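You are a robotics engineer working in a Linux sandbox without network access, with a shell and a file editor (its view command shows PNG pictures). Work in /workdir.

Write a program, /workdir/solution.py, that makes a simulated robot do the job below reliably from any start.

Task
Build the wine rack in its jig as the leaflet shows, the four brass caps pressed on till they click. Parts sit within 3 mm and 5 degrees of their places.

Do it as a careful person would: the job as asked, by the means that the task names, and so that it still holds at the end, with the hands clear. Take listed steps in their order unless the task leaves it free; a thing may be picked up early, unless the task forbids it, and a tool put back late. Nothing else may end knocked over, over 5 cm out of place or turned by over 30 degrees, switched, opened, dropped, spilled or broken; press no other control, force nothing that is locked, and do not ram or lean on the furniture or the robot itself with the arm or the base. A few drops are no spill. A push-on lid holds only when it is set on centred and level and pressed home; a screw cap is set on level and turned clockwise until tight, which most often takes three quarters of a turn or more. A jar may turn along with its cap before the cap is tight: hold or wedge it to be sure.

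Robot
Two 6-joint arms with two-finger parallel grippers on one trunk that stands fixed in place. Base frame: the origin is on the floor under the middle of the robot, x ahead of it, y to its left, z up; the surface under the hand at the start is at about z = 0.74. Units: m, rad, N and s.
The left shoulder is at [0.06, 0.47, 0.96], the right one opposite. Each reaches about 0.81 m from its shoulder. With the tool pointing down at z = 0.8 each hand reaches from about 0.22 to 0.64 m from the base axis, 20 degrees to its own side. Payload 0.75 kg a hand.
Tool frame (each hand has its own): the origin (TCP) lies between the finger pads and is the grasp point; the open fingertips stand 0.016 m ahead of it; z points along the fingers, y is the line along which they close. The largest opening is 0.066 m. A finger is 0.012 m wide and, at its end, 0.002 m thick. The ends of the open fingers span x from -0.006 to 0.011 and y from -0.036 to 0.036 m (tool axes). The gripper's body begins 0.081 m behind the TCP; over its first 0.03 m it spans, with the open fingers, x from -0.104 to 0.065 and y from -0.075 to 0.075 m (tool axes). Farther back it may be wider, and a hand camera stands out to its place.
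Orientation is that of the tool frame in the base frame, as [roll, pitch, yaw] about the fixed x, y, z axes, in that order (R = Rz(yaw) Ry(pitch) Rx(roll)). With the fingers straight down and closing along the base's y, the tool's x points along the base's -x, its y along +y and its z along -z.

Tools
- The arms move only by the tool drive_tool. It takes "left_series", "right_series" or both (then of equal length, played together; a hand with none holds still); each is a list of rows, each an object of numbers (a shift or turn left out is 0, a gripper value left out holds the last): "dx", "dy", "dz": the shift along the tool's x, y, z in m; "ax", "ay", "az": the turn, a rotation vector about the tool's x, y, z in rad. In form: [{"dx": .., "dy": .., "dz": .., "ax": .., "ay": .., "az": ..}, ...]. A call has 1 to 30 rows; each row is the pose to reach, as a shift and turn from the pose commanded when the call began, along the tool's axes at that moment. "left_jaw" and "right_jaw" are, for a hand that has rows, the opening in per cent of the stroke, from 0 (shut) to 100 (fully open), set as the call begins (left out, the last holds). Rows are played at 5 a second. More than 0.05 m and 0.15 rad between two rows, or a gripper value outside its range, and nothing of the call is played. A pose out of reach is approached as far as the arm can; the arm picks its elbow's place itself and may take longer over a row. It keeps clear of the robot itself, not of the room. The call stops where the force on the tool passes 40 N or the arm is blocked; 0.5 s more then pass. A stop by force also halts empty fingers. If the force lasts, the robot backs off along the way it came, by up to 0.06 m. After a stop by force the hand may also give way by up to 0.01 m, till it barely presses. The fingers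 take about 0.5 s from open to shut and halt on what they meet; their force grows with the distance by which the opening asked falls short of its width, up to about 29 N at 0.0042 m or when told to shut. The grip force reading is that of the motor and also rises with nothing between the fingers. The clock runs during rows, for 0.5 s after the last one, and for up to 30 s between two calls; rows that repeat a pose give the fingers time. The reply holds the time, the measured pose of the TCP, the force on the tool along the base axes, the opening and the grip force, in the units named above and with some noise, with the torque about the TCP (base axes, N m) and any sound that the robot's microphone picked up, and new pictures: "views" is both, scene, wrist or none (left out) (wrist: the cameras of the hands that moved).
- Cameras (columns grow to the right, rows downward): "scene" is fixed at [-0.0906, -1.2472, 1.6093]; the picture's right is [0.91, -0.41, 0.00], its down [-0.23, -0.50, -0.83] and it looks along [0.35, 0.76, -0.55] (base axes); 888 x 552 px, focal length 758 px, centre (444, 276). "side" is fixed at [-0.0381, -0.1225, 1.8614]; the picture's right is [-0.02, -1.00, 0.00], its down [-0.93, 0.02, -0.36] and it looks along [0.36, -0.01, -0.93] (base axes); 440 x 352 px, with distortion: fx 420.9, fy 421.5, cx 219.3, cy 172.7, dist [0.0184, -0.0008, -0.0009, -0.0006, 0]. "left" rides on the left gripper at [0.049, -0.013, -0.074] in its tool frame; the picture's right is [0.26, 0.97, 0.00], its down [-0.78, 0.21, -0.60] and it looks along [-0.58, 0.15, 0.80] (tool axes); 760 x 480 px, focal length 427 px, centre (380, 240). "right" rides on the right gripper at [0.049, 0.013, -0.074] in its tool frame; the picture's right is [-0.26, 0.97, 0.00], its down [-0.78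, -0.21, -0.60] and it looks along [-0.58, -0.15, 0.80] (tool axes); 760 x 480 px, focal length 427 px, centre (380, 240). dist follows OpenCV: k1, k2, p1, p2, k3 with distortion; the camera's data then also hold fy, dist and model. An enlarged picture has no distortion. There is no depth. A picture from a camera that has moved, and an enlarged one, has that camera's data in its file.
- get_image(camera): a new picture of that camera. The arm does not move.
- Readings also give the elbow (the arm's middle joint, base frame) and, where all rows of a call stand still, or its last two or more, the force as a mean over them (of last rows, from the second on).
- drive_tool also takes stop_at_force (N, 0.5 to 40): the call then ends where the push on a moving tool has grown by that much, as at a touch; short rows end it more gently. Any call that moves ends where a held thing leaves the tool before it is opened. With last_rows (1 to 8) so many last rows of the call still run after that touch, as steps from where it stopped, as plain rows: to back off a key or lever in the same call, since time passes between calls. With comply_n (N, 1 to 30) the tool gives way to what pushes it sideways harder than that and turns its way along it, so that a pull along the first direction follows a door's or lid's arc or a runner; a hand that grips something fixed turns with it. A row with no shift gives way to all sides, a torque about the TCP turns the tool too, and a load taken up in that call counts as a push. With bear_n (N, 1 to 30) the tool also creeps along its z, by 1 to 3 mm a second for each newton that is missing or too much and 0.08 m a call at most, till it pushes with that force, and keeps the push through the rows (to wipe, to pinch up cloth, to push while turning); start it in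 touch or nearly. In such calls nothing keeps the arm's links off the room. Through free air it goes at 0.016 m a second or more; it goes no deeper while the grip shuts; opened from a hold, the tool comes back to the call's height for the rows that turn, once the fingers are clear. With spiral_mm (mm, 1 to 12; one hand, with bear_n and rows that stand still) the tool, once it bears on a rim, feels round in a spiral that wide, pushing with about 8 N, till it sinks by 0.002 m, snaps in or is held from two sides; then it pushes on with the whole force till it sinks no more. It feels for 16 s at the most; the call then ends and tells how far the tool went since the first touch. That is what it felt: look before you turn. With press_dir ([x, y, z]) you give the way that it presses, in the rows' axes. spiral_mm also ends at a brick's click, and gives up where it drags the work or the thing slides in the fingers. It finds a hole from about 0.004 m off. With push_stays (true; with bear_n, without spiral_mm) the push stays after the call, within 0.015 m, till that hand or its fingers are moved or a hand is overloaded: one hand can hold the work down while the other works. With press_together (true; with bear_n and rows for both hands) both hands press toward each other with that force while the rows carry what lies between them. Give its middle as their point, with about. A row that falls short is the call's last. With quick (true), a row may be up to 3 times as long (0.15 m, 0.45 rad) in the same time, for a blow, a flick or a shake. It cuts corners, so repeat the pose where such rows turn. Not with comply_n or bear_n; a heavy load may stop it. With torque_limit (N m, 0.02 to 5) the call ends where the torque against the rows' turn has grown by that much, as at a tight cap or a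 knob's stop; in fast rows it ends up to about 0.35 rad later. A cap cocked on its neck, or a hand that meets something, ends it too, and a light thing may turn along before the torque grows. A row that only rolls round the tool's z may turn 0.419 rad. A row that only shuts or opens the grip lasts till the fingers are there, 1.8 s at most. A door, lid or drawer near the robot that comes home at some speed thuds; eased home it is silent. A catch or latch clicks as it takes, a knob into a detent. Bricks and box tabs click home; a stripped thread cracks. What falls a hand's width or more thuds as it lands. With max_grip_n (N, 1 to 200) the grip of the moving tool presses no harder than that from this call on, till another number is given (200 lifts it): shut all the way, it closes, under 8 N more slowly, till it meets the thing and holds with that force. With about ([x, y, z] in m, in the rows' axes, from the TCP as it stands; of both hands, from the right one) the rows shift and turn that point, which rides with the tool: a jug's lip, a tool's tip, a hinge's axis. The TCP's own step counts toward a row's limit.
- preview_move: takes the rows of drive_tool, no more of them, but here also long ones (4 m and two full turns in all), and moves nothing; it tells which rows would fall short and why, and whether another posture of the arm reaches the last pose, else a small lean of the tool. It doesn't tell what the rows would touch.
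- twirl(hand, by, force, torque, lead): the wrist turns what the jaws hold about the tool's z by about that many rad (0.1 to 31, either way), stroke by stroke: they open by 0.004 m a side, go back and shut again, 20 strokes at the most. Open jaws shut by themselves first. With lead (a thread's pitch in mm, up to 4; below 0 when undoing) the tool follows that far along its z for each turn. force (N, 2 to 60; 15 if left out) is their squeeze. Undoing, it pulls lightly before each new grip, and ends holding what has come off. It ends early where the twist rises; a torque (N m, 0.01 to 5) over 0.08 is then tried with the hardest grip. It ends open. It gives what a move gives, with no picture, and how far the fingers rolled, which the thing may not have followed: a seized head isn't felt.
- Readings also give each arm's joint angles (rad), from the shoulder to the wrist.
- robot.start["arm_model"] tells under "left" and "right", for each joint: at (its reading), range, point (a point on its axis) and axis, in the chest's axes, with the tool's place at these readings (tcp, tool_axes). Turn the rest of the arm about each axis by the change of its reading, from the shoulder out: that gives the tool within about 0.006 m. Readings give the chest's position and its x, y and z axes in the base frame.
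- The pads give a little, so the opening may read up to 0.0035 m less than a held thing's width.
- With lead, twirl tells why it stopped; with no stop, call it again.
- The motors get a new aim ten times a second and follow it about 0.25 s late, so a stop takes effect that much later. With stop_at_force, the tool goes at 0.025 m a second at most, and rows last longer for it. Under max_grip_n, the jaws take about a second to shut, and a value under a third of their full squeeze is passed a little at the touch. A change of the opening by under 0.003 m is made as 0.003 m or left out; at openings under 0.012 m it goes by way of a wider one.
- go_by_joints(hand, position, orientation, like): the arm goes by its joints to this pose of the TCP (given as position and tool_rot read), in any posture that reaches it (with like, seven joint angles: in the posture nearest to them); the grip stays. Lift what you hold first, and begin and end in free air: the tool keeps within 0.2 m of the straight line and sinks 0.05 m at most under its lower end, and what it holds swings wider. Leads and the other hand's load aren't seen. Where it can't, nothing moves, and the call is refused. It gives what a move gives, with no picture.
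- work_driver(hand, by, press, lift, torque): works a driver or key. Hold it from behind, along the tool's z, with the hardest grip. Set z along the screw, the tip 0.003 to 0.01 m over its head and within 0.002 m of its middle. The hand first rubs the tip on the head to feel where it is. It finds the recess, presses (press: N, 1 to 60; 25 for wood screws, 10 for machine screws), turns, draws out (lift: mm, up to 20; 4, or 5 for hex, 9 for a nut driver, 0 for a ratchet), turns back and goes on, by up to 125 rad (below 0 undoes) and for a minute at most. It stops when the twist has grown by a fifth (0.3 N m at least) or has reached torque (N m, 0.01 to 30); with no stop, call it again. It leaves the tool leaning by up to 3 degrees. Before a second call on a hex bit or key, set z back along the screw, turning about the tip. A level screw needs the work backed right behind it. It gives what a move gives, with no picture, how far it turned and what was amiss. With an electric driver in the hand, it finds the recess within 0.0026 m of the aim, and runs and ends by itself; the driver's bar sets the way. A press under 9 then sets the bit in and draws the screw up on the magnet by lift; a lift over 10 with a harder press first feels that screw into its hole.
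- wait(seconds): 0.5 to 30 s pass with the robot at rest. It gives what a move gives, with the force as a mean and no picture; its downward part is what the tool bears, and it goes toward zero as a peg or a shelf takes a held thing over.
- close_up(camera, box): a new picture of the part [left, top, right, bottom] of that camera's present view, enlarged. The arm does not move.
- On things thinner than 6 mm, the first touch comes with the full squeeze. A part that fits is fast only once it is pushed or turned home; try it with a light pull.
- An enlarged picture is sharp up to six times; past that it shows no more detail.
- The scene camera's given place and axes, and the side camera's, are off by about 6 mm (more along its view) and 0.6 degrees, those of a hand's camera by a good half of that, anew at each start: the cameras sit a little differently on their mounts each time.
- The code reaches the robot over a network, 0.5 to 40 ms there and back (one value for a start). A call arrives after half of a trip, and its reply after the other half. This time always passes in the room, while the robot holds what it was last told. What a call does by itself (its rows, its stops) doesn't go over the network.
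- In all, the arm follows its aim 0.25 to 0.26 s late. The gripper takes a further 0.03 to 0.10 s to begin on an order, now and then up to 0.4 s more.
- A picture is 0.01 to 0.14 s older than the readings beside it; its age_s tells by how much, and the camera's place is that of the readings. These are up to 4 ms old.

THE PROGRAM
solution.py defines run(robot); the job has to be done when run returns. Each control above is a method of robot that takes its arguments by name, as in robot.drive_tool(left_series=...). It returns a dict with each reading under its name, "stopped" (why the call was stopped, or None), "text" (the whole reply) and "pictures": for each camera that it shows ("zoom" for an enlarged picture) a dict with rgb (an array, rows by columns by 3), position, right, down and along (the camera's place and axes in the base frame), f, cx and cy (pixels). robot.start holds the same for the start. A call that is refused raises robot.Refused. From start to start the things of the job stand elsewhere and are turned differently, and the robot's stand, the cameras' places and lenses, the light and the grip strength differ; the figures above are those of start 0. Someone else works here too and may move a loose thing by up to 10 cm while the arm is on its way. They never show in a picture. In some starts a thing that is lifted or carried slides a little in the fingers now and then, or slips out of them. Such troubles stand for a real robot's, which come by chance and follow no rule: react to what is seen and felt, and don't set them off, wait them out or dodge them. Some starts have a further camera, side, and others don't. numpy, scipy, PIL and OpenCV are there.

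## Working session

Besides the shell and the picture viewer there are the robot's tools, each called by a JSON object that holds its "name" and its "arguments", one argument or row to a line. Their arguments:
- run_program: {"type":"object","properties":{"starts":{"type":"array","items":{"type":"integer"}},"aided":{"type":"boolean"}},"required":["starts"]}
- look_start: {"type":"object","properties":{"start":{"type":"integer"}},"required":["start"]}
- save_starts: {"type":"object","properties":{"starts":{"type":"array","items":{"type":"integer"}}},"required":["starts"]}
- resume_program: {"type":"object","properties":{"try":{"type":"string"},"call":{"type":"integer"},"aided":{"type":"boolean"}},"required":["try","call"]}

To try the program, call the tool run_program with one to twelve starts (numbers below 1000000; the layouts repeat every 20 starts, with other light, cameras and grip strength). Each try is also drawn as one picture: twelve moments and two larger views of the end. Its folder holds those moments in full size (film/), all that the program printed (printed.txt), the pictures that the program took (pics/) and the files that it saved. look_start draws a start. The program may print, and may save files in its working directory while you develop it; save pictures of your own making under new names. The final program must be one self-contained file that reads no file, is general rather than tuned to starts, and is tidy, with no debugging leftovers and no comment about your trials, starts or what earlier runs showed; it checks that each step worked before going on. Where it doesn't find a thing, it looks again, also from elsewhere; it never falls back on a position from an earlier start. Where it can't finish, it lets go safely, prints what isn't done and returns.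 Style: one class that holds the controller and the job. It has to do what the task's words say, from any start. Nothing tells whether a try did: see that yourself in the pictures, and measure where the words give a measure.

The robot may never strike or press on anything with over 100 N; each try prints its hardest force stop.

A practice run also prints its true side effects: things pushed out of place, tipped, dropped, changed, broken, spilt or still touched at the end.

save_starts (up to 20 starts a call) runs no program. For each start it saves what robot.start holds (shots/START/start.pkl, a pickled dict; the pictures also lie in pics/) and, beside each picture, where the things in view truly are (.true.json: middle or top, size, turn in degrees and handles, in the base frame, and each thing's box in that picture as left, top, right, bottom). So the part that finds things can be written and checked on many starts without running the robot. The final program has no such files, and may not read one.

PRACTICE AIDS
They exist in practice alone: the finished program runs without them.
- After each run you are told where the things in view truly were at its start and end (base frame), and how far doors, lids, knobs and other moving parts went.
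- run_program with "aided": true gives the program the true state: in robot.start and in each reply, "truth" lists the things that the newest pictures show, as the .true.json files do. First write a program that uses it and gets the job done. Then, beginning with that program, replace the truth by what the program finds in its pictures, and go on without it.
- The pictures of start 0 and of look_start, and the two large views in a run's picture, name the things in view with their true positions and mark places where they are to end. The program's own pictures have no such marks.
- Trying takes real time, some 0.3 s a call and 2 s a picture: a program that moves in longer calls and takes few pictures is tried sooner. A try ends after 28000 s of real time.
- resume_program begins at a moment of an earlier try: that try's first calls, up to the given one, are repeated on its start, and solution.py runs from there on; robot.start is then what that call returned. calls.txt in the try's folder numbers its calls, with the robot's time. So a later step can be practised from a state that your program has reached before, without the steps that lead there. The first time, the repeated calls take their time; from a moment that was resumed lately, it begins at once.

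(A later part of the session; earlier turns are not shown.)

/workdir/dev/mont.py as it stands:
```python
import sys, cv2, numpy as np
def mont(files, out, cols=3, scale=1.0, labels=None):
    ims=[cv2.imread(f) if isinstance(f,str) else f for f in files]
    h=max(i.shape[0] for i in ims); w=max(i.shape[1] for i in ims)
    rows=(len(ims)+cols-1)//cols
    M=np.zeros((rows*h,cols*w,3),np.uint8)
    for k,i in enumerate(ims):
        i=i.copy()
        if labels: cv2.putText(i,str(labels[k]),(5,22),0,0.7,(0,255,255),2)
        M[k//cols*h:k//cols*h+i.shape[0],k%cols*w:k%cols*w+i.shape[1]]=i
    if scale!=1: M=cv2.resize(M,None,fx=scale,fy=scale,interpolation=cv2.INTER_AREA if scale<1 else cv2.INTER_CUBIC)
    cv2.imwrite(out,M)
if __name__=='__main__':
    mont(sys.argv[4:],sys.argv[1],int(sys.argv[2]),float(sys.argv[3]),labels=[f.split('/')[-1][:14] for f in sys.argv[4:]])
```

View /workdir/dev/m1.png

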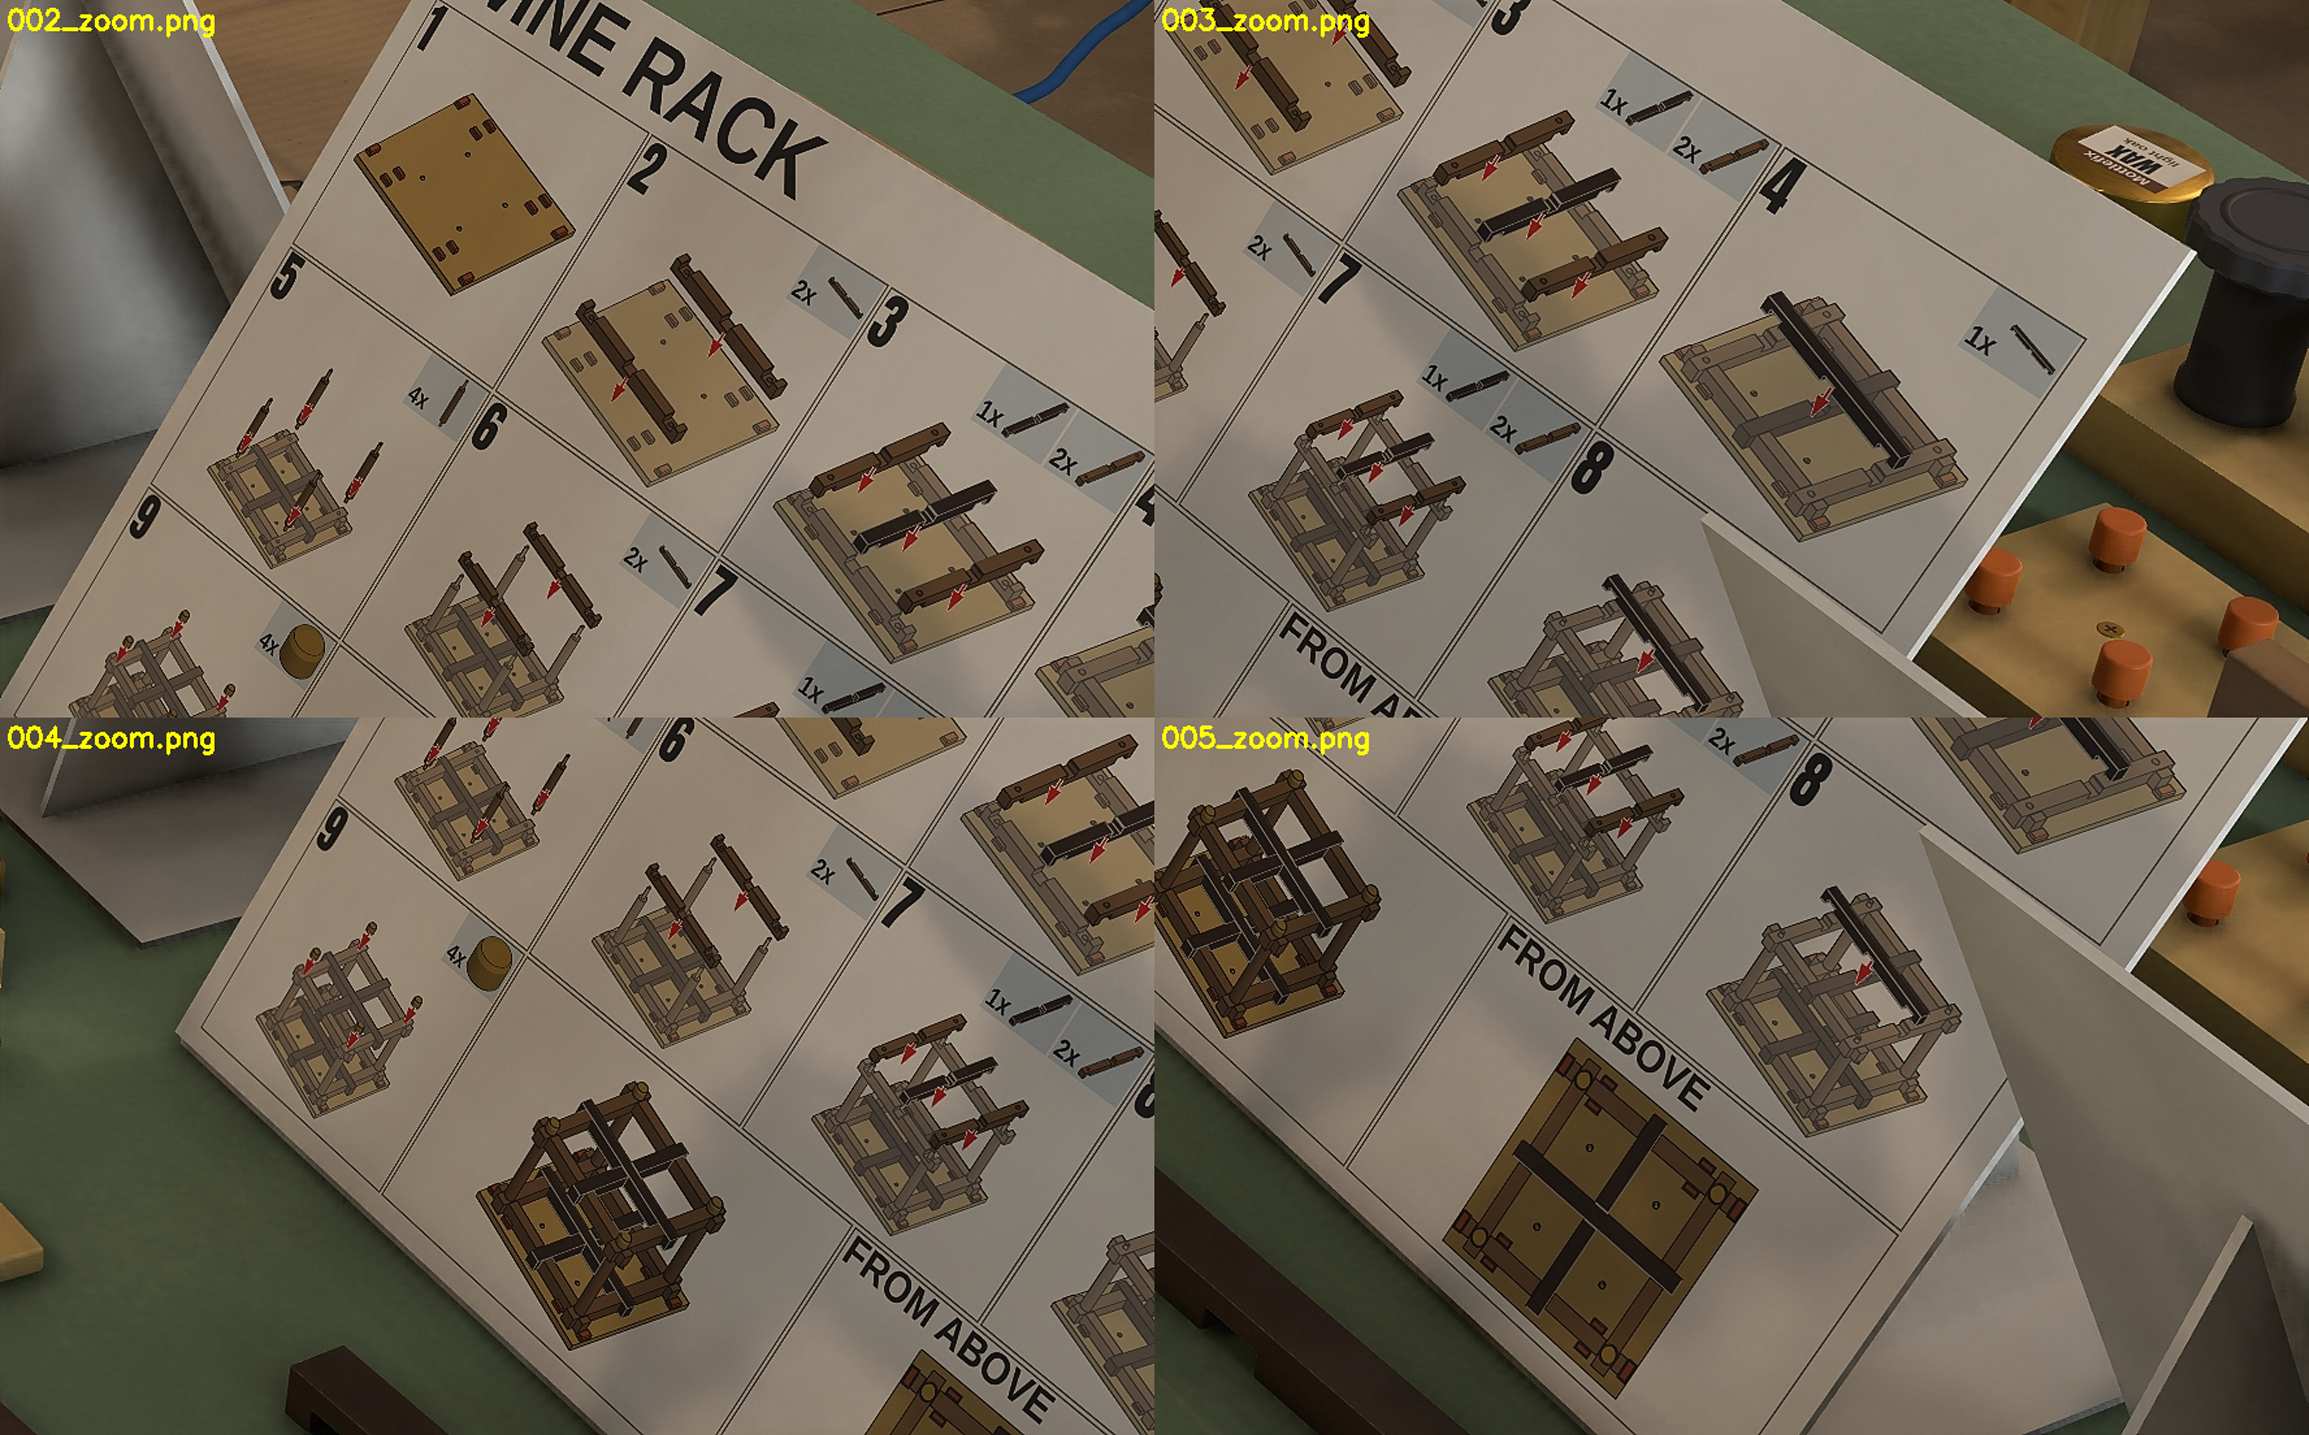

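View /workdir/dev/m2.png

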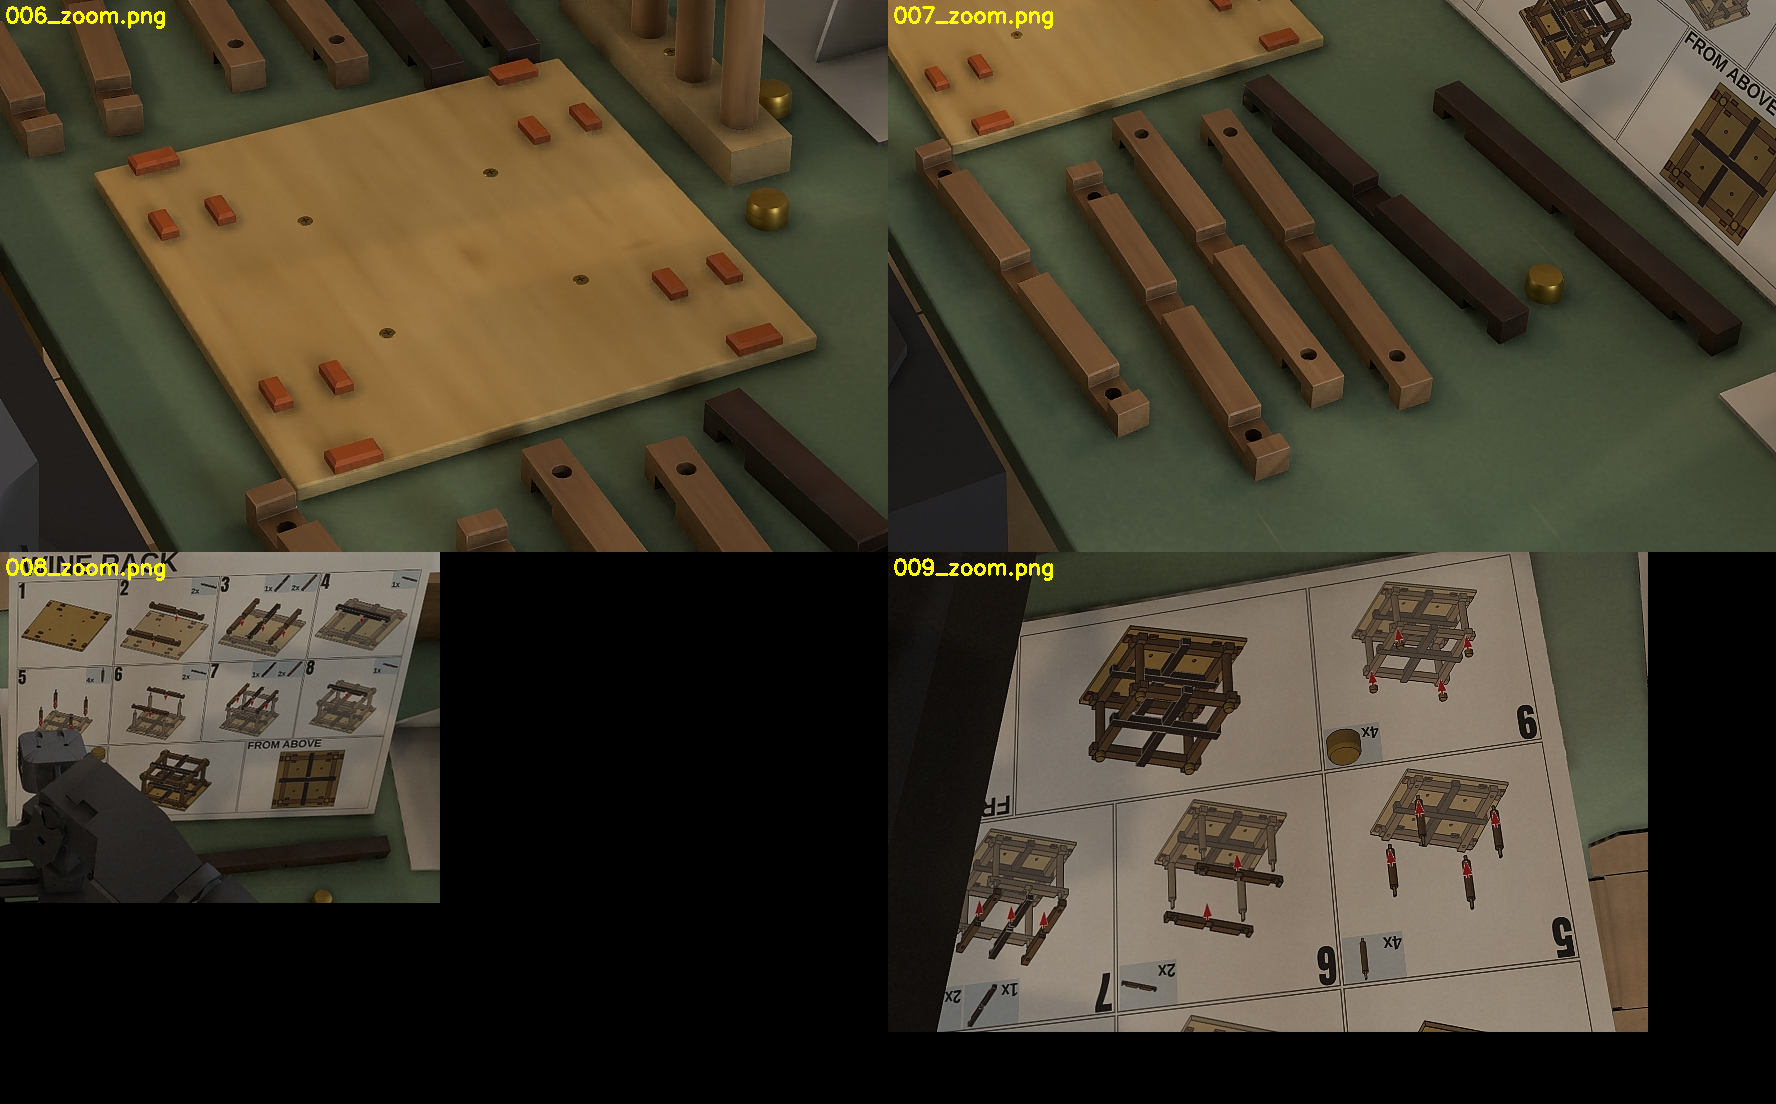

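```bash
cd /workdir; cat > dev/tr.py <<'E'
import json,glob,pickle,numpy as np
def truth(s):
    T={}
    for f in glob.glob(f'/workdir/shots/{s}/pics/*.true.json'):
        for t in json.load(open(f))['things']:
            T[(t['name'],tuple(t['centre']))]=t
    return list(T.values())
if __name__=='__main__':
  for s in range(20):
    T=truth(s); st=pickle.load(open(f'/workdir/shots/{s}/start.pkl','rb'))
    print('---',s,len(T), 'chest',st['chest position'],st['chest axes'][0],'scene',st['pictures']['scene']['position'],st['pictures']['scene']['f'],st['pictures']['left']['f'],st['pictures']['right']['f'], 'L',st['left_position'],'R',st['right_position'])
    T.sort(key=lambda t:(t['name'],t['centre'][1]))
    ab={'oak rail':'R','oak cross bar':'X','dark cross bar':'D','dark key bar':'K','oak post':'P'}
    print(' '.join(f"{ab.get(t['name'],t['name'])}({t['centre'][0]:.3f},{t['centre'][1]:.3f},{t['yaw']:.0f})" for t in T), set(t['foot_top_z'][0] for t in T))
E
python3 dev/tr.py
```

```text
--- 0 16 chest [-0.0001, -0.0001, 0.9599] [1.0, 0.0004, 0.0] scene [-0.0906 -1.2472  1.6093] 758.3 426.8 426.8 L [0.3364, 0.1104, 0.9764] R [0.365, -0.2037, 1.0415]
D(0.494,-0.430,-84) D(0.487,0.136,-91) K(0.600,-0.488,95) K(0.536,0.136,-92) X(0.435,-0.450,-92) X(0.388,-0.428,-90) X(0.442,0.164,-91) X(0.394,0.183,-93) P(0.598,-0.110,90) P(0.598,-0.060,90) P(0.598,-0.010,90) P(0.598,0.040,90) R(0.338,-0.460,-91) R(0.273,-0.402,-86) R(0.330,0.168,-98) R(0.270,0.169,-92) {0.74, 0.745}
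--- 1 16 chest [0.0001, 0.0, 0.9602] [1.0, 0.0, 0.0] scene [ 0.2546 -0.9838  1.4046] 606.1 426.8 426.8 L [0.3271, 0.1367, 1.0342] R [0.2676, -0.1116, 1.0754]
D(0.554,-0.359,-102) D(0.548,0.226,-83) K(0.649,-0.436,-79) K(0.600,0.213,-91) X(0.484,-0.424,-88) X(0.438,-0.384,-90) X(0.432,0.197,-92) X(0.488,0.202,-88) P(0.648,-0.060,90) P(0.648,-0.010,90) P(0.648,0.040,90) P(0.648,0.090,90) R(0.397,-0.435,-88) R(0.315,-0.416,-96) R(0.315,0.161,-94) R(0.376,0.181,-83) {0.74, 0.745}
--- 2 16 chest [0.0, 0.0, 0.96] [1.0, 0.0, 0.0] scene [ 0.2783 -0.7983  1.4458] 542.4 426.8 426.8 L [0.3542, 0.358, 1.0038] R [0.3459, -0.0702, 1.0189]
D(0.496,-0.285,-90) D(0.496,0.304,-91) K(0.536,-0.267,-92) K(0.551,0.313,-94) X(0.408,-0.285,-91) X(0.451,-0.259,-89) X(0.449,0.318,-89) X(0.395,0.339,-87) P(0.598,0.040,90) P(0.598,0.090,90) P(0.598,0.140,90) P(0.598,0.190,90) R(0.343,-0.333,-87) R(0.272,-0.294,-92) R(0.321,0.286,-87) R(0.254,0.346,-92) {0.74, 0.745}
--- 3 16 chest [-0.0002, 0.0001, 0.96] [1.0, 0.0, 0.0] scene [ 0.0798 -1.0681  1.7533] 758.3 426.8 426.8 L [0.3166, 0.1592, 1.0369] R [0.333, -0.1198, 1.0015]
D(0.536,-0.403,-89) D(0.544,0.228,-90) K(0.589,-0.411,-90) K(0.639,0.243,-103) X(0.430,-0.360,-86) X(0.481,-0.357,-87) X(0.490,0.199,-89) X(0.448,0.225,-88) P(0.648,-0.060,90) P(0.648,-0.010,90) P(0.648,0.040,90) P(0.648,0.090,90) R(0.378,-0.421,-91) R(0.314,-0.398,-94) R(0.391,0.217,-87) R(0.332,0.234,-83) {0.74, 0.745}
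--- 4 16 chest [0.0, -0.0001, 0.9601] [1.0, 0.0004, 0.0] scene [-0.1649 -0.6579  1.9597] 745.7 426.8 426.8 L [0.3651, 0.2037, 1.0493] R [0.337, -0.108, 1.0083]
D(0.545,-0.395,-91) D(0.543,0.242,-89) K(0.596,-0.406,-88) K(0.599,0.225,-93) X(0.418,-0.365,-78) X(0.498,-0.364,-89) X(0.436,0.207,-95) X(0.495,0.207,-90) P(0.648,-0.060,90) P(0.648,-0.010,90) P(0.648,0.040,90) P(0.648,0.090,90) R(0.292,-0.433,86) R(0.346,-0.399,-89) R(0.332,0.237,-96) R(0.385,0.239,-90) {0.74, 0.745}
--- 5 16 chest [-0.0001, 0.0, 0.9601] [1.0, 0.0, 0.0] scene [ 0.2368 -0.9436  1.5115] 525.0 426.8 426.8 L [0.2723, 0.0991, 1.0703] R [0.4033, -0.237, 0.9945]
D(0.504,-0.460,-88) D(0.496,0.171,-89) K(0.551,-0.462,-91) K(0.537,0.149,-90) X(0.440,-0.436,-84) X(0.388,-0.434,-90) X(0.381,0.148,-87) X(0.440,0.162,-85) P(0.598,-0.110,90) P(0.598,-0.060,90) P(0.598,-0.010,90) P(0.598,0.040,90) R(0.346,-0.530,-86) R(0.265,-0.351,93) R(0.252,0.118,-88) R(0.311,0.136,-85) {0.74, 0.745}
--- 6 16 chest [0.0001, -0.0, 0.9601] [1.0, 0.0004, 0.0] scene [-0.0395 -0.899   1.9446] 738.6 426.8 426.8 L [0.3365, 0.1103, 1.0259] R [0.3137, -0.1653, 1.0709]
D(0.521,-0.454,-89) D(0.502,0.187,-87) K(0.567,-0.454,-90) K(0.548,0.138,-91) X(0.388,-0.434,-90) X(0.435,-0.423,-96) X(0.458,0.158,-89) X(0.391,0.188,-94) P(0.598,-0.110,90) P(0.598,-0.060,90) P(0.598,-0.010,90) P(0.598,0.040,90) R(0.338,-0.454,-88) R(0.259,-0.446,-89) R(0.329,0.147,-89) R(0.273,0.195,-85) {0.74, 0.745}
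--- 7 16 chest [0.0, 0.0001, 0.9602] [1.0, 0.0, 0.0] scene [ 0.2121 -0.8607  1.5119] 551.4 426.8 426.8 L [0.352, 0.2262, 1.0751] R [0.3265, -0.137, 1.0104]
D(0.489,-0.367,-89) D(0.496,0.223,-85) K(0.543,-0.368,-89) K(0.552,0.223,-94) X(0.438,-0.421,-88) X(0.376,-0.376,87) X(0.438,0.211,-94) X(0.389,0.224,-91) P(0.598,-0.060,90) P(0.598,-0.010,90) P(0.598,0.040,90) P(0.598,0.090,90) R(0.265,-0.407,-96) R(0.325,-0.352,-93) R(0.322,0.222,-89) R(0.253,0.234,-90) {0.74, 0.745}
--- 8 16 chest [-0.0, -0.0001, 0.96] [1.0, 0.0, 0.0] scene [ 0.2761 -0.9769  1.4209] 587.2 426.8 426.8 L [0.3383, 0.1045, 0.9908] R [0.3735, -0.1874, 1.0099]
D(0.553,-0.483,-80) D(0.546,0.216,-93) K(0.657,-0.424,86) K(0.606,0.233,-93) X(0.438,-0.384,-90) X(0.477,-0.372,-91) X(0.489,0.199,-89) X(0.446,0.238,-91) P(0.648,-0.060,90) P(0.648,-0.010,90) P(0.648,0.040,90) P(0.648,0.090,90) R(0.392,-0.376,-92) R(0.323,-0.342,98) R(0.303,0.010,82) R(0.386,0.230,-82) {0.74, 0.745}
--- 9 16 chest [-0.0001, 0.0, 0.96] [1.0, 0.0, 0.0] scene [ 0.1472 -0.9446  1.4247] 618.9 426.8 426.8 L [0.325, 0.1417, 1.0492] R [0.3253, -0.1419, 1.0578]
D(0.489,-0.388,-91) D(0.638,0.242,-88) K(0.556,-0.428,-83) K(0.577,0.245,-94) X(0.439,-0.376,-87) X(0.383,-0.352,-89) X(0.443,0.183,-82) X(0.515,0.231,-86) P(0.598,-0.060,90) P(0.598,-0.010,90) P(0.598,0.040,90) P(0.598,0.090,90) R(0.340,-0.407,-91) R(0.264,-0.381,-96) R(0.270,0.073,88) R(0.356,0.182,-77) {0.74, 0.745}
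--- 10 16 chest [-0.0002, 0.0, 0.9601] [1.0, 0.0004, 0.0] scene [-0.1695 -0.5817  1.9721] 758.3 426.8 426.8 L [0.453, 0.3476, 1.0249] R [0.288, -0.0321, 1.0537]
D(0.551,-0.317,-87) D(0.543,0.328,-84) K(0.603,-0.303,-90) K(0.643,0.342,-109) X(0.495,-0.326,-97) X(0.438,-0.308,-92) X(0.442,0.312,-92) X(0.492,0.314,-91) P(0.648,0.040,90) P(0.648,0.090,90) P(0.648,0.140,90) P(0.648,0.190,90) R(0.315,-0.288,73) R(0.392,-0.278,-89) R(0.314,0.303,-94) R(0.377,0.321,-95) {0.74, 0.745}
--- 11 16 chest [0.0001, 0.0001, 0.96] [1.0, 0.0, 0.0] scene [ 0.2204 -0.9285  1.5169] 528.2 426.8 426.8 L [0.2635, 0.1226, 1.0767] R [0.3169, -0.1586, 1.0291]
D(0.540,-0.413,-87) D(0.552,0.242,-85) K(0.616,-0.405,-89) K(0.599,0.200,-90) X(0.433,-0.394,-89) X(0.478,-0.352,-92) X(0.437,0.205,-96) X(0.492,0.214,-91) P(0.648,-0.060,90) P(0.648,-0.010,90) P(0.648,0.040,90) P(0.648,0.090,90) R(0.382,-0.518,-96) R(0.308,-0.337,-90) R(0.295,0.184,-90) R(0.370,0.206,-83) {0.74, 0.745}
--- 12 16 chest [-0.0001, 0.0, 0.96] [1.0, 0.0004, 0.0] scene [0.8757 0.4222 1.6316] 573.4 426.8 426.8 L [0.3389, 0.1022, 1.011] R [0.3711, -0.1927, 1.0284]
D(0.561,-0.353,-91) D(0.551,0.239,-90) K(0.600,-0.386,-90) K(0.591,0.246,-89) X(0.501,-0.401,-96) X(0.448,-0.363,-90) X(0.496,0.194,-85) X(0.310,0.227,-96) P(0.648,-0.060,90) P(0.648,-0.010,90) P(0.648,0.040,90) P(0.648,0.090,90) R(0.394,-0.388,-94) R(0.345,-0.383,-87) R(0.303,-0.078,83) R(0.440,0.225,-88) {0.74, 0.745}
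--- 13 16 chest [0.0001, 0.0, 0.9599] [1.0, 0.0, 0.0] scene [ 0.0939 -0.7366  1.5742] 586.2 426.8 426.8 L [0.3274, 0.1353, 1.0093] R [0.3599, -0.2135, 1.0491]
D(0.540,-0.422,-93) D(0.535,0.218,-92) K(0.597,-0.404,-96) K(0.585,0.191,-90) X(0.425,-0.388,-95) X(0.482,-0.375,-91) X(0.447,0.204,-93) X(0.492,0.214,-91) P(0.648,-0.060,90) P(0.648,-0.010,90) P(0.648,0.040,90) P(0.648,0.090,90) R(0.345,-0.373,-100) R(0.287,-0.327,-90) R(0.396,0.230,-91) R(0.325,0.256,-100) {0.74, 0.745}
--- 14 16 chest [-0.0002, -0.0, 0.9601] [1.0, 0.0004, 0.0] scene [ 0.3813 -0.8415  1.4057] 583.0 426.8 426.8 L [0.3396, 0.2439, 1.0795] R [0.2839, -0.0586, 1.0308]
D(0.546,-0.330,-85) D(0.557,0.292,-89) K(0.600,-0.286,-90) K(0.600,0.313,-91) X(0.442,-0.293,-88) X(0.489,-0.266,-93) X(0.479,0.306,-97) X(0.426,0.335,-90) P(0.648,0.040,90) P(0.648,0.090,90) P(0.648,0.140,90) P(0.648,0.190,90) R(0.398,-0.305,-88) R(0.318,-0.241,89) R(0.328,0.329,-95) R(0.379,0.338,-93) {0.74, 0.745}
--- 15 16 chest [-0.0, 0.0001, 0.9599] [1.0, 0.0004, 0.0] scene [-0.0799 -0.7259  2.005 ] 758.3 426.8 426.8 L [0.3272, 0.1363, 1.0618] R [0.349, -0.2307, 1.0781]
D(0.540,-0.409,-91) D(0.534,0.225,-90) K(0.589,-0.374,-89) K(0.601,0.221,-92) X(0.441,-0.420,-91) X(0.492,-0.382,-90) X(0.476,0.200,-91) X(0.671,0.243,-80) P(0.648,-0.060,90) P(0.648,-0.010,90) P(0.648,0.040,90) P(0.648,0.090,90) R(0.385,-0.353,95) R(0.315,-0.326,-82) R(0.320,0.182,-95) R(0.414,0.194,-80) {0.74, 0.745}
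--- 16 16 chest [0.0001, 0.0001, 0.9603] [1.0, 0.0004, 0.0] scene [ 0.1271 -0.8228  1.9421] 716.4 426.8 426.8 L [0.3574, 0.3504, 0.9982] R [0.3522, -0.0341, 0.9721]
D(0.536,-0.262,-87) D(0.544,0.288,-85) K(0.610,-0.314,-95) K(0.600,0.313,-91) X(0.485,-0.285,-86) X(0.437,-0.257,-89) X(0.494,0.325,-90) X(0.444,0.331,-94) P(0.648,0.040,90) P(0.648,0.090,90) P(0.648,0.140,90) P(0.648,0.190,90) R(0.387,-0.369,94) R(0.312,-0.270,-94) R(0.305,0.256,-91) R(0.365,0.324,-98) {0.74, 0.745}
--- 17 16 chest [-0.0, 0.0001, 0.96] [1.0, 0.0, 0.0] scene [ 0.2318 -0.7967  1.4582] 577.6 426.8 426.8 L [0.3523, 0.2264, 1.0743] R [0.335, -0.1131, 0.9965]
D(0.498,-0.306,-89) D(0.510,0.286,-90) K(0.540,-0.278,-88) K(0.611,0.352,104) X(0.390,-0.309,-84) X(0.448,-0.304,-89) X(0.388,0.290,-84) X(0.467,0.338,88) P(0.598,0.040,90) P(0.598,0.090,90) P(0.598,0.140,90) P(0.598,0.190,90) R(0.265,-0.286,93) R(0.324,-0.266,95) R(0.334,0.315,-89) R(0.273,0.322,-99) {0.74, 0.745}
--- 18 16 chest [0.0001, 0.0, 0.96] [1.0, 0.0, 0.0] scene [ 0.1329 -1.0842  1.7587] 742.2 426.8 426.8 L [0.3309, 0.1259, 1.0013] R [0.3261, -0.137, 1.0295]
D(0.539,-0.393,-90) D(0.556,0.211,-90) K(0.592,-0.385,-88) K(0.600,0.213,-91) X(0.485,-0.409,-94) X(0.438,-0.384,-90) X(0.499,0.195,-93) X(0.436,0.239,-84) P(0.648,-0.060,90) P(0.648,-0.010,90) P(0.648,0.040,90) P(0.648,0.090,90) R(0.316,-0.430,-91) R(0.384,-0.418,-82) R(0.381,0.248,-91) R(0.325,0.250,95) {0.74, 0.745}
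--- 19 16 chest [0.0, -0.0, 0.9601] [1.0, 0.0004, 0.0] scene [ 0.0021 -1.1894  1.5552] 758.3 426.8 426.8 L [0.2782, 0.0822, 1.0579] R [0.3358, -0.113, 1.0336]
D(0.538,-0.374,-92) D(0.555,0.224,-87) K(0.588,-0.386,-91) K(0.627,0.244,-99) X(0.485,-0.418,-90) X(0.438,-0.401,-89) X(0.493,0.186,-93) X(0.424,0.212,-88) P(0.648,-0.060,90) P(0.648,-0.010,90) P(0.648,0.040,90) P(0.648,0.090,90) R(0.385,-0.409,-86) R(0.320,-0.279,-81) R(0.374,0.191,92) R(0.318,0.228,-92) {0.74, 0.745}
```

```bash
cd /workdir; cat > solution.py <<'E'
import numpy as np, time, os, sys, pickle
from scipy.spatial.transform import Rotation as Ro
def pose(r,h):
    return np.array(r[h+'_position']), Ro.from_euler('xyz', r[h+'_tool_rot']).as_matrix()
def down(yaw=0,tilt=(0,0,0)):
    return Ro.from_rotvec(tilt).as_matrix()@Ro.from_euler('z',yaw).as_matrix()@np.diag([-1.,1,-1])
def run(robot):
    print(os.getcwd(), os.path.exists('/workdir/dev/mont.py'), os.cpu_count(), sys.version)
    log=[]
    def go(h,p,R):
        t=time.time()
        r=robot.go_by_joints(hand=h,position=list(map(float,p)),orientation=list(map(float,Ro.from_matrix(R).as_euler('xyz'))))
        pp,RR=pose(r,h)
        print('go',h,p,'err',np.round((pp-p)*1000,1),np.round(np.degrees(Ro.from_matrix(RR@R.T).as_rotvec()),2),'t',r['time'],'real',round(time.time()-t,2), r[h+'_contact_force'], r[h+'_joint angles'])
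        return r
    def pic(h):
        t=time.time(); r=robot.get_image(camera=h); print('pic real',round(time.time()-t,2)); log.append(r); return r
    r=go('left',[0.3,0.35,1.0],down()); print(r['text'])
    for p,yaw,tilt in [([0.40,-0.14,0.92],0,(0,0,0)),([0.33,-0.14,0.92],0,(0,0,0)),([0.40,-0.22,0.85],0,(0,0,0)),([0.40,-0.14,0.92],np.pi/2,(0,0,0)),([0.40,-0.14,0.82],np.pi/2,(0,0,0)),([0.40,-0.14,0.82],np.pi/2,(0.5,0,0)),([0.40,-0.14,0.82],-np.pi/2,(0.5,0,0)),([0.33,-0.42,0.85],np.pi/2,(0,0,0)),([0.45,-0.42,0.9],0,(0,0,0)),([0.53,-0.1,0.92],0.6,(0.5,-0.6,0))]:
        try:
            go('right',np.array(p),down(yaw,tilt)); r=pic('right')
        except robot.Refused as e: print('refused',e)
    print(r['text'], r.keys())
    t=time.time()
    r=robot.drive_tool(right_series=[{'dz':-0.02},{'dz':-0.04}],views='wrist'); print(r['text'],time.time()-t)
    t=time.time()
    r=robot.preview_move(right_series=[{'dz':0.5}]); print(r['text'],time.time()-t)
    pickle.dump(log,open('log.pkl','wb'))
E
```

```text
(no output)
```

{"name": "run_program", "arguments": {
  "starts": [0]
}}

```text
start 0: the program ran to its end; ended at 20 s after 23 calls; force stops 0; side effects: none; picture: runs/003_start0/film.png
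truly, at the start (base frame, m): oak rail middle [0.27, 0.169, 0.749], turned -92.0 degrees; oak rail middle [0.338, -0.46, 0.749], turned -91.0 degrees; oak cross bar middle [0.435, -0.45, 0.749], turned -92.0 degrees; oak cross bar middle [0.394, 0.183, 0.749], turned -93.0 degrees; dark cross bar middle [0.487, 0.136, 0.749], turned -91.0 degrees; dark key bar middle [0.6, -0.488, 0.749], turned 95.0 degrees; oak rail middle [0.33, 0.168, 0.749], turned -98.0 degrees; oak rail middle [0.273, -0.402, 0.749], turned -86.0 degrees; oak cross bar middle [0.388, -0.428, 0.749], turned -90.0 degrees; oak cross bar middle [0.442, 0.164, 0.749], turned -91.0 degrees; dark cross bar middle [0.494, -0.43, 0.749], turned -84.0 degrees; dark key bar middle [0.536, 0.136, 0.749], turned -92.0 degrees; oak post middle [0.598, 0.04, 0.819], turned 90.0 degrees; oak post middle [0.598, -0.01, 0.819], turned 90.0 degrees; oak post middle [0.598, -0.06, 0.819], turned 90.0 degrees; oak post middle [0.598, -0.11, 0.819], turned 90.0 degrees
truly, at the end (base frame, m): oak rail middle [0.27, 0.169, 0.749], turned -92.0 degrees; oak rail middle [0.338, -0.46, 0.749], turned -91.0 degrees; oak cross bar middle [0.435, -0.45, 0.749], turned -92.0 degrees; oak cross bar middle [0.394, 0.183, 0.749], turned -93.0 degrees; dark cross bar middle [0.487, 0.136, 0.749], turned -91.0 degrees; dark key bar middle [0.6, -0.488, 0.749], turned 95.0 degrees; oak rail middle [0.33, 0.168, 0.749], turned -98.0 degrees; oak rail middle [0.273, -0.402, 0.749], turned -86.0 degrees; oak cross bar middle [0.388, -0.428, 0.749], turned -90.0 degrees; oak cross bar middle [0.442, 0.164, 0.749], turned -91.0 degrees; dark cross bar middle [0.494, -0.43, 0.749], turned -84.0 degrees; dark key bar middle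 [0.536, 0.136, 0.749], turned -92.0 degrees; oak post middle [0.598, 0.04, 0.819], turned 90.0 degrees; oak post middle [0.598, -0.01, 0.819], turned 90.0 degrees; oak post middle [0.598, -0.06, 0.819], turned 90.0 degrees; oak post middle [0.598, -0.11, 0.819], turned 90.0 degrees
1 -0.07] t 3.8 real 0.7 [12.4, 14.5, -1.0] [0.883, 0.349, 0.0, 1.628, 0.002, 1.208, 0.883]
pic real 0.71
go right [ 0.4  -0.22  0.85] err [-1.2  1.3  0.3] [-0.21  0.29 -0.32] t 4.8 real 0.83 [3.0, 2.7, 5.8] [0.639, 0.398, 0.0, 1.747, 0.002, 1.002, 0.641]
pic real 0.81
go right [ 0.4  -0.14  0.92] err [-2.4 -3.4 -6.6] [-0.51  0.49 -0.59] t 6.6 real 1.1 [-13.7, -14.0, -3.1] [0.77, 0.457, 0.0, 1.417, -0.002, 1.279, -0.792]
pic real 1.13
go right [ 0.4  -0.14  0.82] err [ 0.5 -0.6 -0.5] [-0.29  0.32 -0.18] t 7.7 real 0.68 [3.5, 2.1, 5.1] [0.77, 0.6, 0.0, 1.513, 0.0, 1.037, -0.799]
pic real 0.68
go right [ 0.4  -0.14  0.82] err [ -5.6  -2.7 -19.7] [-1.7   2.12  0.24] t 9.2 real 1.27 [13.0, 11.0, -7.1] [0.606, 0.527, 0.0, 1.824, 0.693, 0.661, -1.489]
pic real 0.82
go right [ 0.4  -0.14  0.82] err [ -5.6  -3.4 -19. ] [-1.42  1.86  0.19] t 12.2 real 1.88 [5.9, 4.1, -7.9] [0.604, 0.522, 0.0, 1.831, 0.703, 0.654, 1.641]
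pic real 1.84
go right [ 0.33 -0.42  0.85] err [-1.6  0.7 -7. ] [-0.11  1.12 -0.18] t 15.2 real 1.75 [13.0, 4.1, -7.0] [0.185, 0.03, 0.0, 2.342, 0.002, 0.789, -1.384]
pic real 0.87
go right [ 0.45 -0.42  0.9 ] err [-4.6 -0.7 -4.5] [0.03 0.8  0.61] t 17.1 real 1.31 [-14.2, -0.9, -2.1] [0.127, 0.234, 0.0, 1.833, 0.002, 1.089, 0.115]
pic real 0.89
go right [ 0.53 -0.1   0.92] err [ -3.8  -4.8 -10.6] [-1.08  1.33 -0.09] t 18.7 real 1.07 [-14.4, -10.3, 1.7] [0.656, 0.483, 0.0, 1.583, 0.084, 0.328, -0.014]
pic real 1.57
taken dict_keys(['stopped', 'text', 'taken', 'pictures'])
time: 19.7
left_position: [0.2993, 0.3498, 0.9935]
left_tool_rot: [3.129, -0.019, -3.14]
left_contact_force: [4.9, -2.4, -0.9]
left_wrist_torque: [-0.07, 0.06, 0.06]
left_width: 0.0661
left_grip_force: 0.1
left_joint angles: [0.468, -0.257, 0.0, 2.07, -0.002, 1.351, 0.468]
left_elbow: [0.0429, 0.4779, 1.2649]
right_position: [0.5071, -0.1169, 0.9244]
right_tool_rot: [3.057, 0.735, -2.572]
right_contact_force: [15.1, 10.7, -3.6]
right_wrist_torque: [0.21, -0.22, -0.03]
right_width: 0.0661
right_grip_force: 0.0
right_joint angles: [0.66, 0.396, 0.0, 1.667, 0.077, 0.342, -0.007]
right_elbow: [0.1951, -0.365, 1.2139]
right joints allow a turn about the tool's z of: [2.967, -2.967]
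chest position: [-0.0001, -0.0001, 0.9599]
chest axes: [[1.0, 0.0, 0.0], [0.0, 1.0, 0.0], [0.0, 0.0, 1.0]] 1.5002002716064453
right hand would fall short: row 1 (row 1: joint 2 at its end (1 is at the shoulder); short by 0.269 m and 0.0 rad; no clear posture reaches the last pose from here) 0.13982486724853516
```

```bash
cd /workdir; ls runs runs/003*; cat runs/003*/printed.txt
```

```text
runs:
002_start0
003_start0

runs/003_start0:
calls.txt
film
film.png
log.pkl
pics
printed.txt
solution.py
/workdir/runs/003_start0 True 2 3.13.15 (main, Aug  5 2026, 12:25:43) [GCC 15.3.0]
go left [0.3, 0.35, 1.0] err [ 0.8 -2.  -6.5] [ 0.61  1.2  -0.03] t 1.6 real 1.32 [10.2, -6.9, 2.6] [0.469, -0.25, 0.0, 2.063, 0.0, 1.353, 0.468]
time: 1.6
left_position: [0.3008, 0.348, 0.9935]
left_tool_rot: [3.131, -0.021, -3.142]
left_contact_force: [10.2, -6.9, 2.6]
left_wrist_torque: [-0.03, 0.13, 0.06]
left_width: 0.0661
left_grip_force: 0.1
left_joint angles: [0.469, -0.25, 0.0, 2.063, 0.0, 1.353, 0.468]
left_elbow: [0.045, 0.477, 1.2651]
right_position: [0.3649, -0.2037, 1.0416]
right_tool_rot: [-3.133, -0.011, -3.137]
right_contact_force: [-2.0, -1.1, -1.9]
right_wrist_torque: [0.2, -0.17, -0.01]
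right_width: 0.0661
right_grip_force: 0.0
right_joint angles: [0.717, 0.164, 0.0, 1.424, 0.0, 1.567, 0.712]
right_elbow: [0.141, -0.3989, 1.2459]
chest position: [-0.0001, -0.0001, 0.9599]
chest axes: [[1.0, 0.0001, 0.0], [-0.0001, 1.0, 0.0], [0.0, 0.0, 1.0]]
go right [ 0.4  -0.14  0.92] err [-3.3 -5.1 -5.8] [-0.78  0.91  0.33] t 2.7 real 0.87 [-12.6, -13.3, -3.0] [0.766, 0.457, 0.0, 1.415, 0.002, 1.292, 0.759]
pic real 0.78
go right [ 0.33 -0.14  0.92] err [  0.   -1.2 -16.7] [-1.87  1.61 -0.07] t 3.8 real 0.7 [12.4, 14.5, -1.0] [0.883, 0.349, 0.0, 1.628, 0.002, 1.208, 0.883]
pic real 0.71
go right [ 0.4  -0.22  0.85] err [-1.2  1.3  0.3] [-0.21  0.29 -0.32] t 4.8 real 0.83 [3.0, 2.7, 5.8] [0.639, 0.398, 0.0, 1.747, 0.002, 1.002, 0.641]
pic real 0.81
go right [ 0.4  -0.14  0.92] err [-2.4 -3.4 -6.6] [-0.51  0.49 -0.59] t 6.6 real 1.1 [-13.7, -14.0, -3.1] [0.77, 0.457, 0.0, 1.417, -0.002, 1.279, -0.792]
pic real 1.13
go right [ 0.4  -0.14  0.82] err [ 0.5 -0.6 -0.5] [-0.29  0.32 -0.18] t 7.7 real 0.68 [3.5, 2.1, 5.1] [0.77, 0.6, 0.0, 1.513, 0.0, 1.037, -0.799]
pic real 0.68
go right [ 0.4  -0.14  0.82] err [ -5.6  -2.7 -19.7] [-1.7   2.12  0.24] t 9.2 real 1.27 [13.0, 11.0, -7.1] [0.606, 0.527, 0.0, 1.824, 0.693, 0.661, -1.489]
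pic real 0.82
go right [ 0.4  -0.14  0.82] err [ -5.6  -3.4 -19. ] [-1.42  1.86  0.19] t 12.2 real 1.88 [5.9, 4.1, -7.9] [0.604, 0.522, 0.0, 1.831, 0.703, 0.654, 1.641]
pic real 1.84
go right [ 0.33 -0.42  0.85] err [-1.6  0.7 -7. ] [-0.11  1.12 -0.18] t 15.2 real 1.75 [13.0, 4.1, -7.0] [0.185, 0.03, 0.0, 2.342, 0.002, 0.789, -1.384]
pic real 0.87
go right [ 0.45 -0.42  0.9 ] err [-4.6 -0.7 -4.5] [0.03 0.8  0.61] t 17.1 real 1.31 [-14.2, -0.9, -2.1] [0.127, 0.234, 0.0, 1.833, 0.002, 1.089, 0.115]
pic real 0.89
go right [ 0.53 -0.1   0.92] err [ -3.8  -4.8 -10.6] [-1.08  1.33 -0.09] t 18.7 real 1.07 [-14.4, -10.3, 1.7] [0.656, 0.483, 0.0, 1.583, 0.084, 0.328, -0.014]
pic real 1.57
taken dict_keys(['stopped', 'text', 'taken', 'pictures'])
time: 19.7
left_position: [0.2993, 0.3498, 0.9935]
left_tool_rot: [3.129, -0.019, -3.14]
left_contact_force: [4.9, -2.4, -0.9]
left_wrist_torque: [-0.07, 0.06, 0.06]
left_width: 0.0661
left_grip_force: 0.1
left_joint angles: [0.468, -0.257, 0.0, 2.07, -0.002, 1.351, 0.468]
left_elbow: [0.0429, 0.4779, 1.2649]
right_position: [0.5071, -0.1169, 0.9244]
right_tool_rot: [3.057, 0.735, -2.572]
right_contact_force: [15.1, 10.7, -3.6]
right_wrist_torque: [0.21, -0.22, -0.03]
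right_width: 0.0661
right_grip_force: 0.0
right_joint angles: [0.66, 0.396, 0.0, 1.667, 0.077, 0.342, -0.007]
right_elbow: [0.1951, -0.365, 1.2139]
right joints allow a turn about the tool's z of: [2.967, -2.967]
chest position: [-0.0001, -0.0001, 0.9599]
chest axes: [[1.0, 0.0, 0.0], [0.0, 1.0, 0.0], [0.0, 0.0, 1.0]] 1.5002002716064453
right hand would fall short: row 1 (row 1: joint 2 at its end (1 is at the shoulder); short by 0.269 m and 0.0 rad; no clear posture reaches the last pose from here) 0.13982486724853516
```

```bash
cd /workdir; ls runs/003_start0/pics; python3 dev/mont.py dev/m1.png 3 0.9 $(ls runs/003_start0/pics/0[0-9][0-9]_right.png | tail -n +2)
```

```text
000_left.json
000_left.png
000_right.json
000_right.png
000_scene.json
000_scene.png
000_side.json
000_side.png
003_right.json
003_right.png
005_right.json
005_right.png
007_right.json
007_right.png
010_right.json
010_right.png
012_right.json
012_right.png
014_right.json
014_right.png
017_right.json
017_right.png
019_right.json
019_right.png
021_right.json
021_right.png
024_right.json
024_right.png
025_right.json
025_right.png
```

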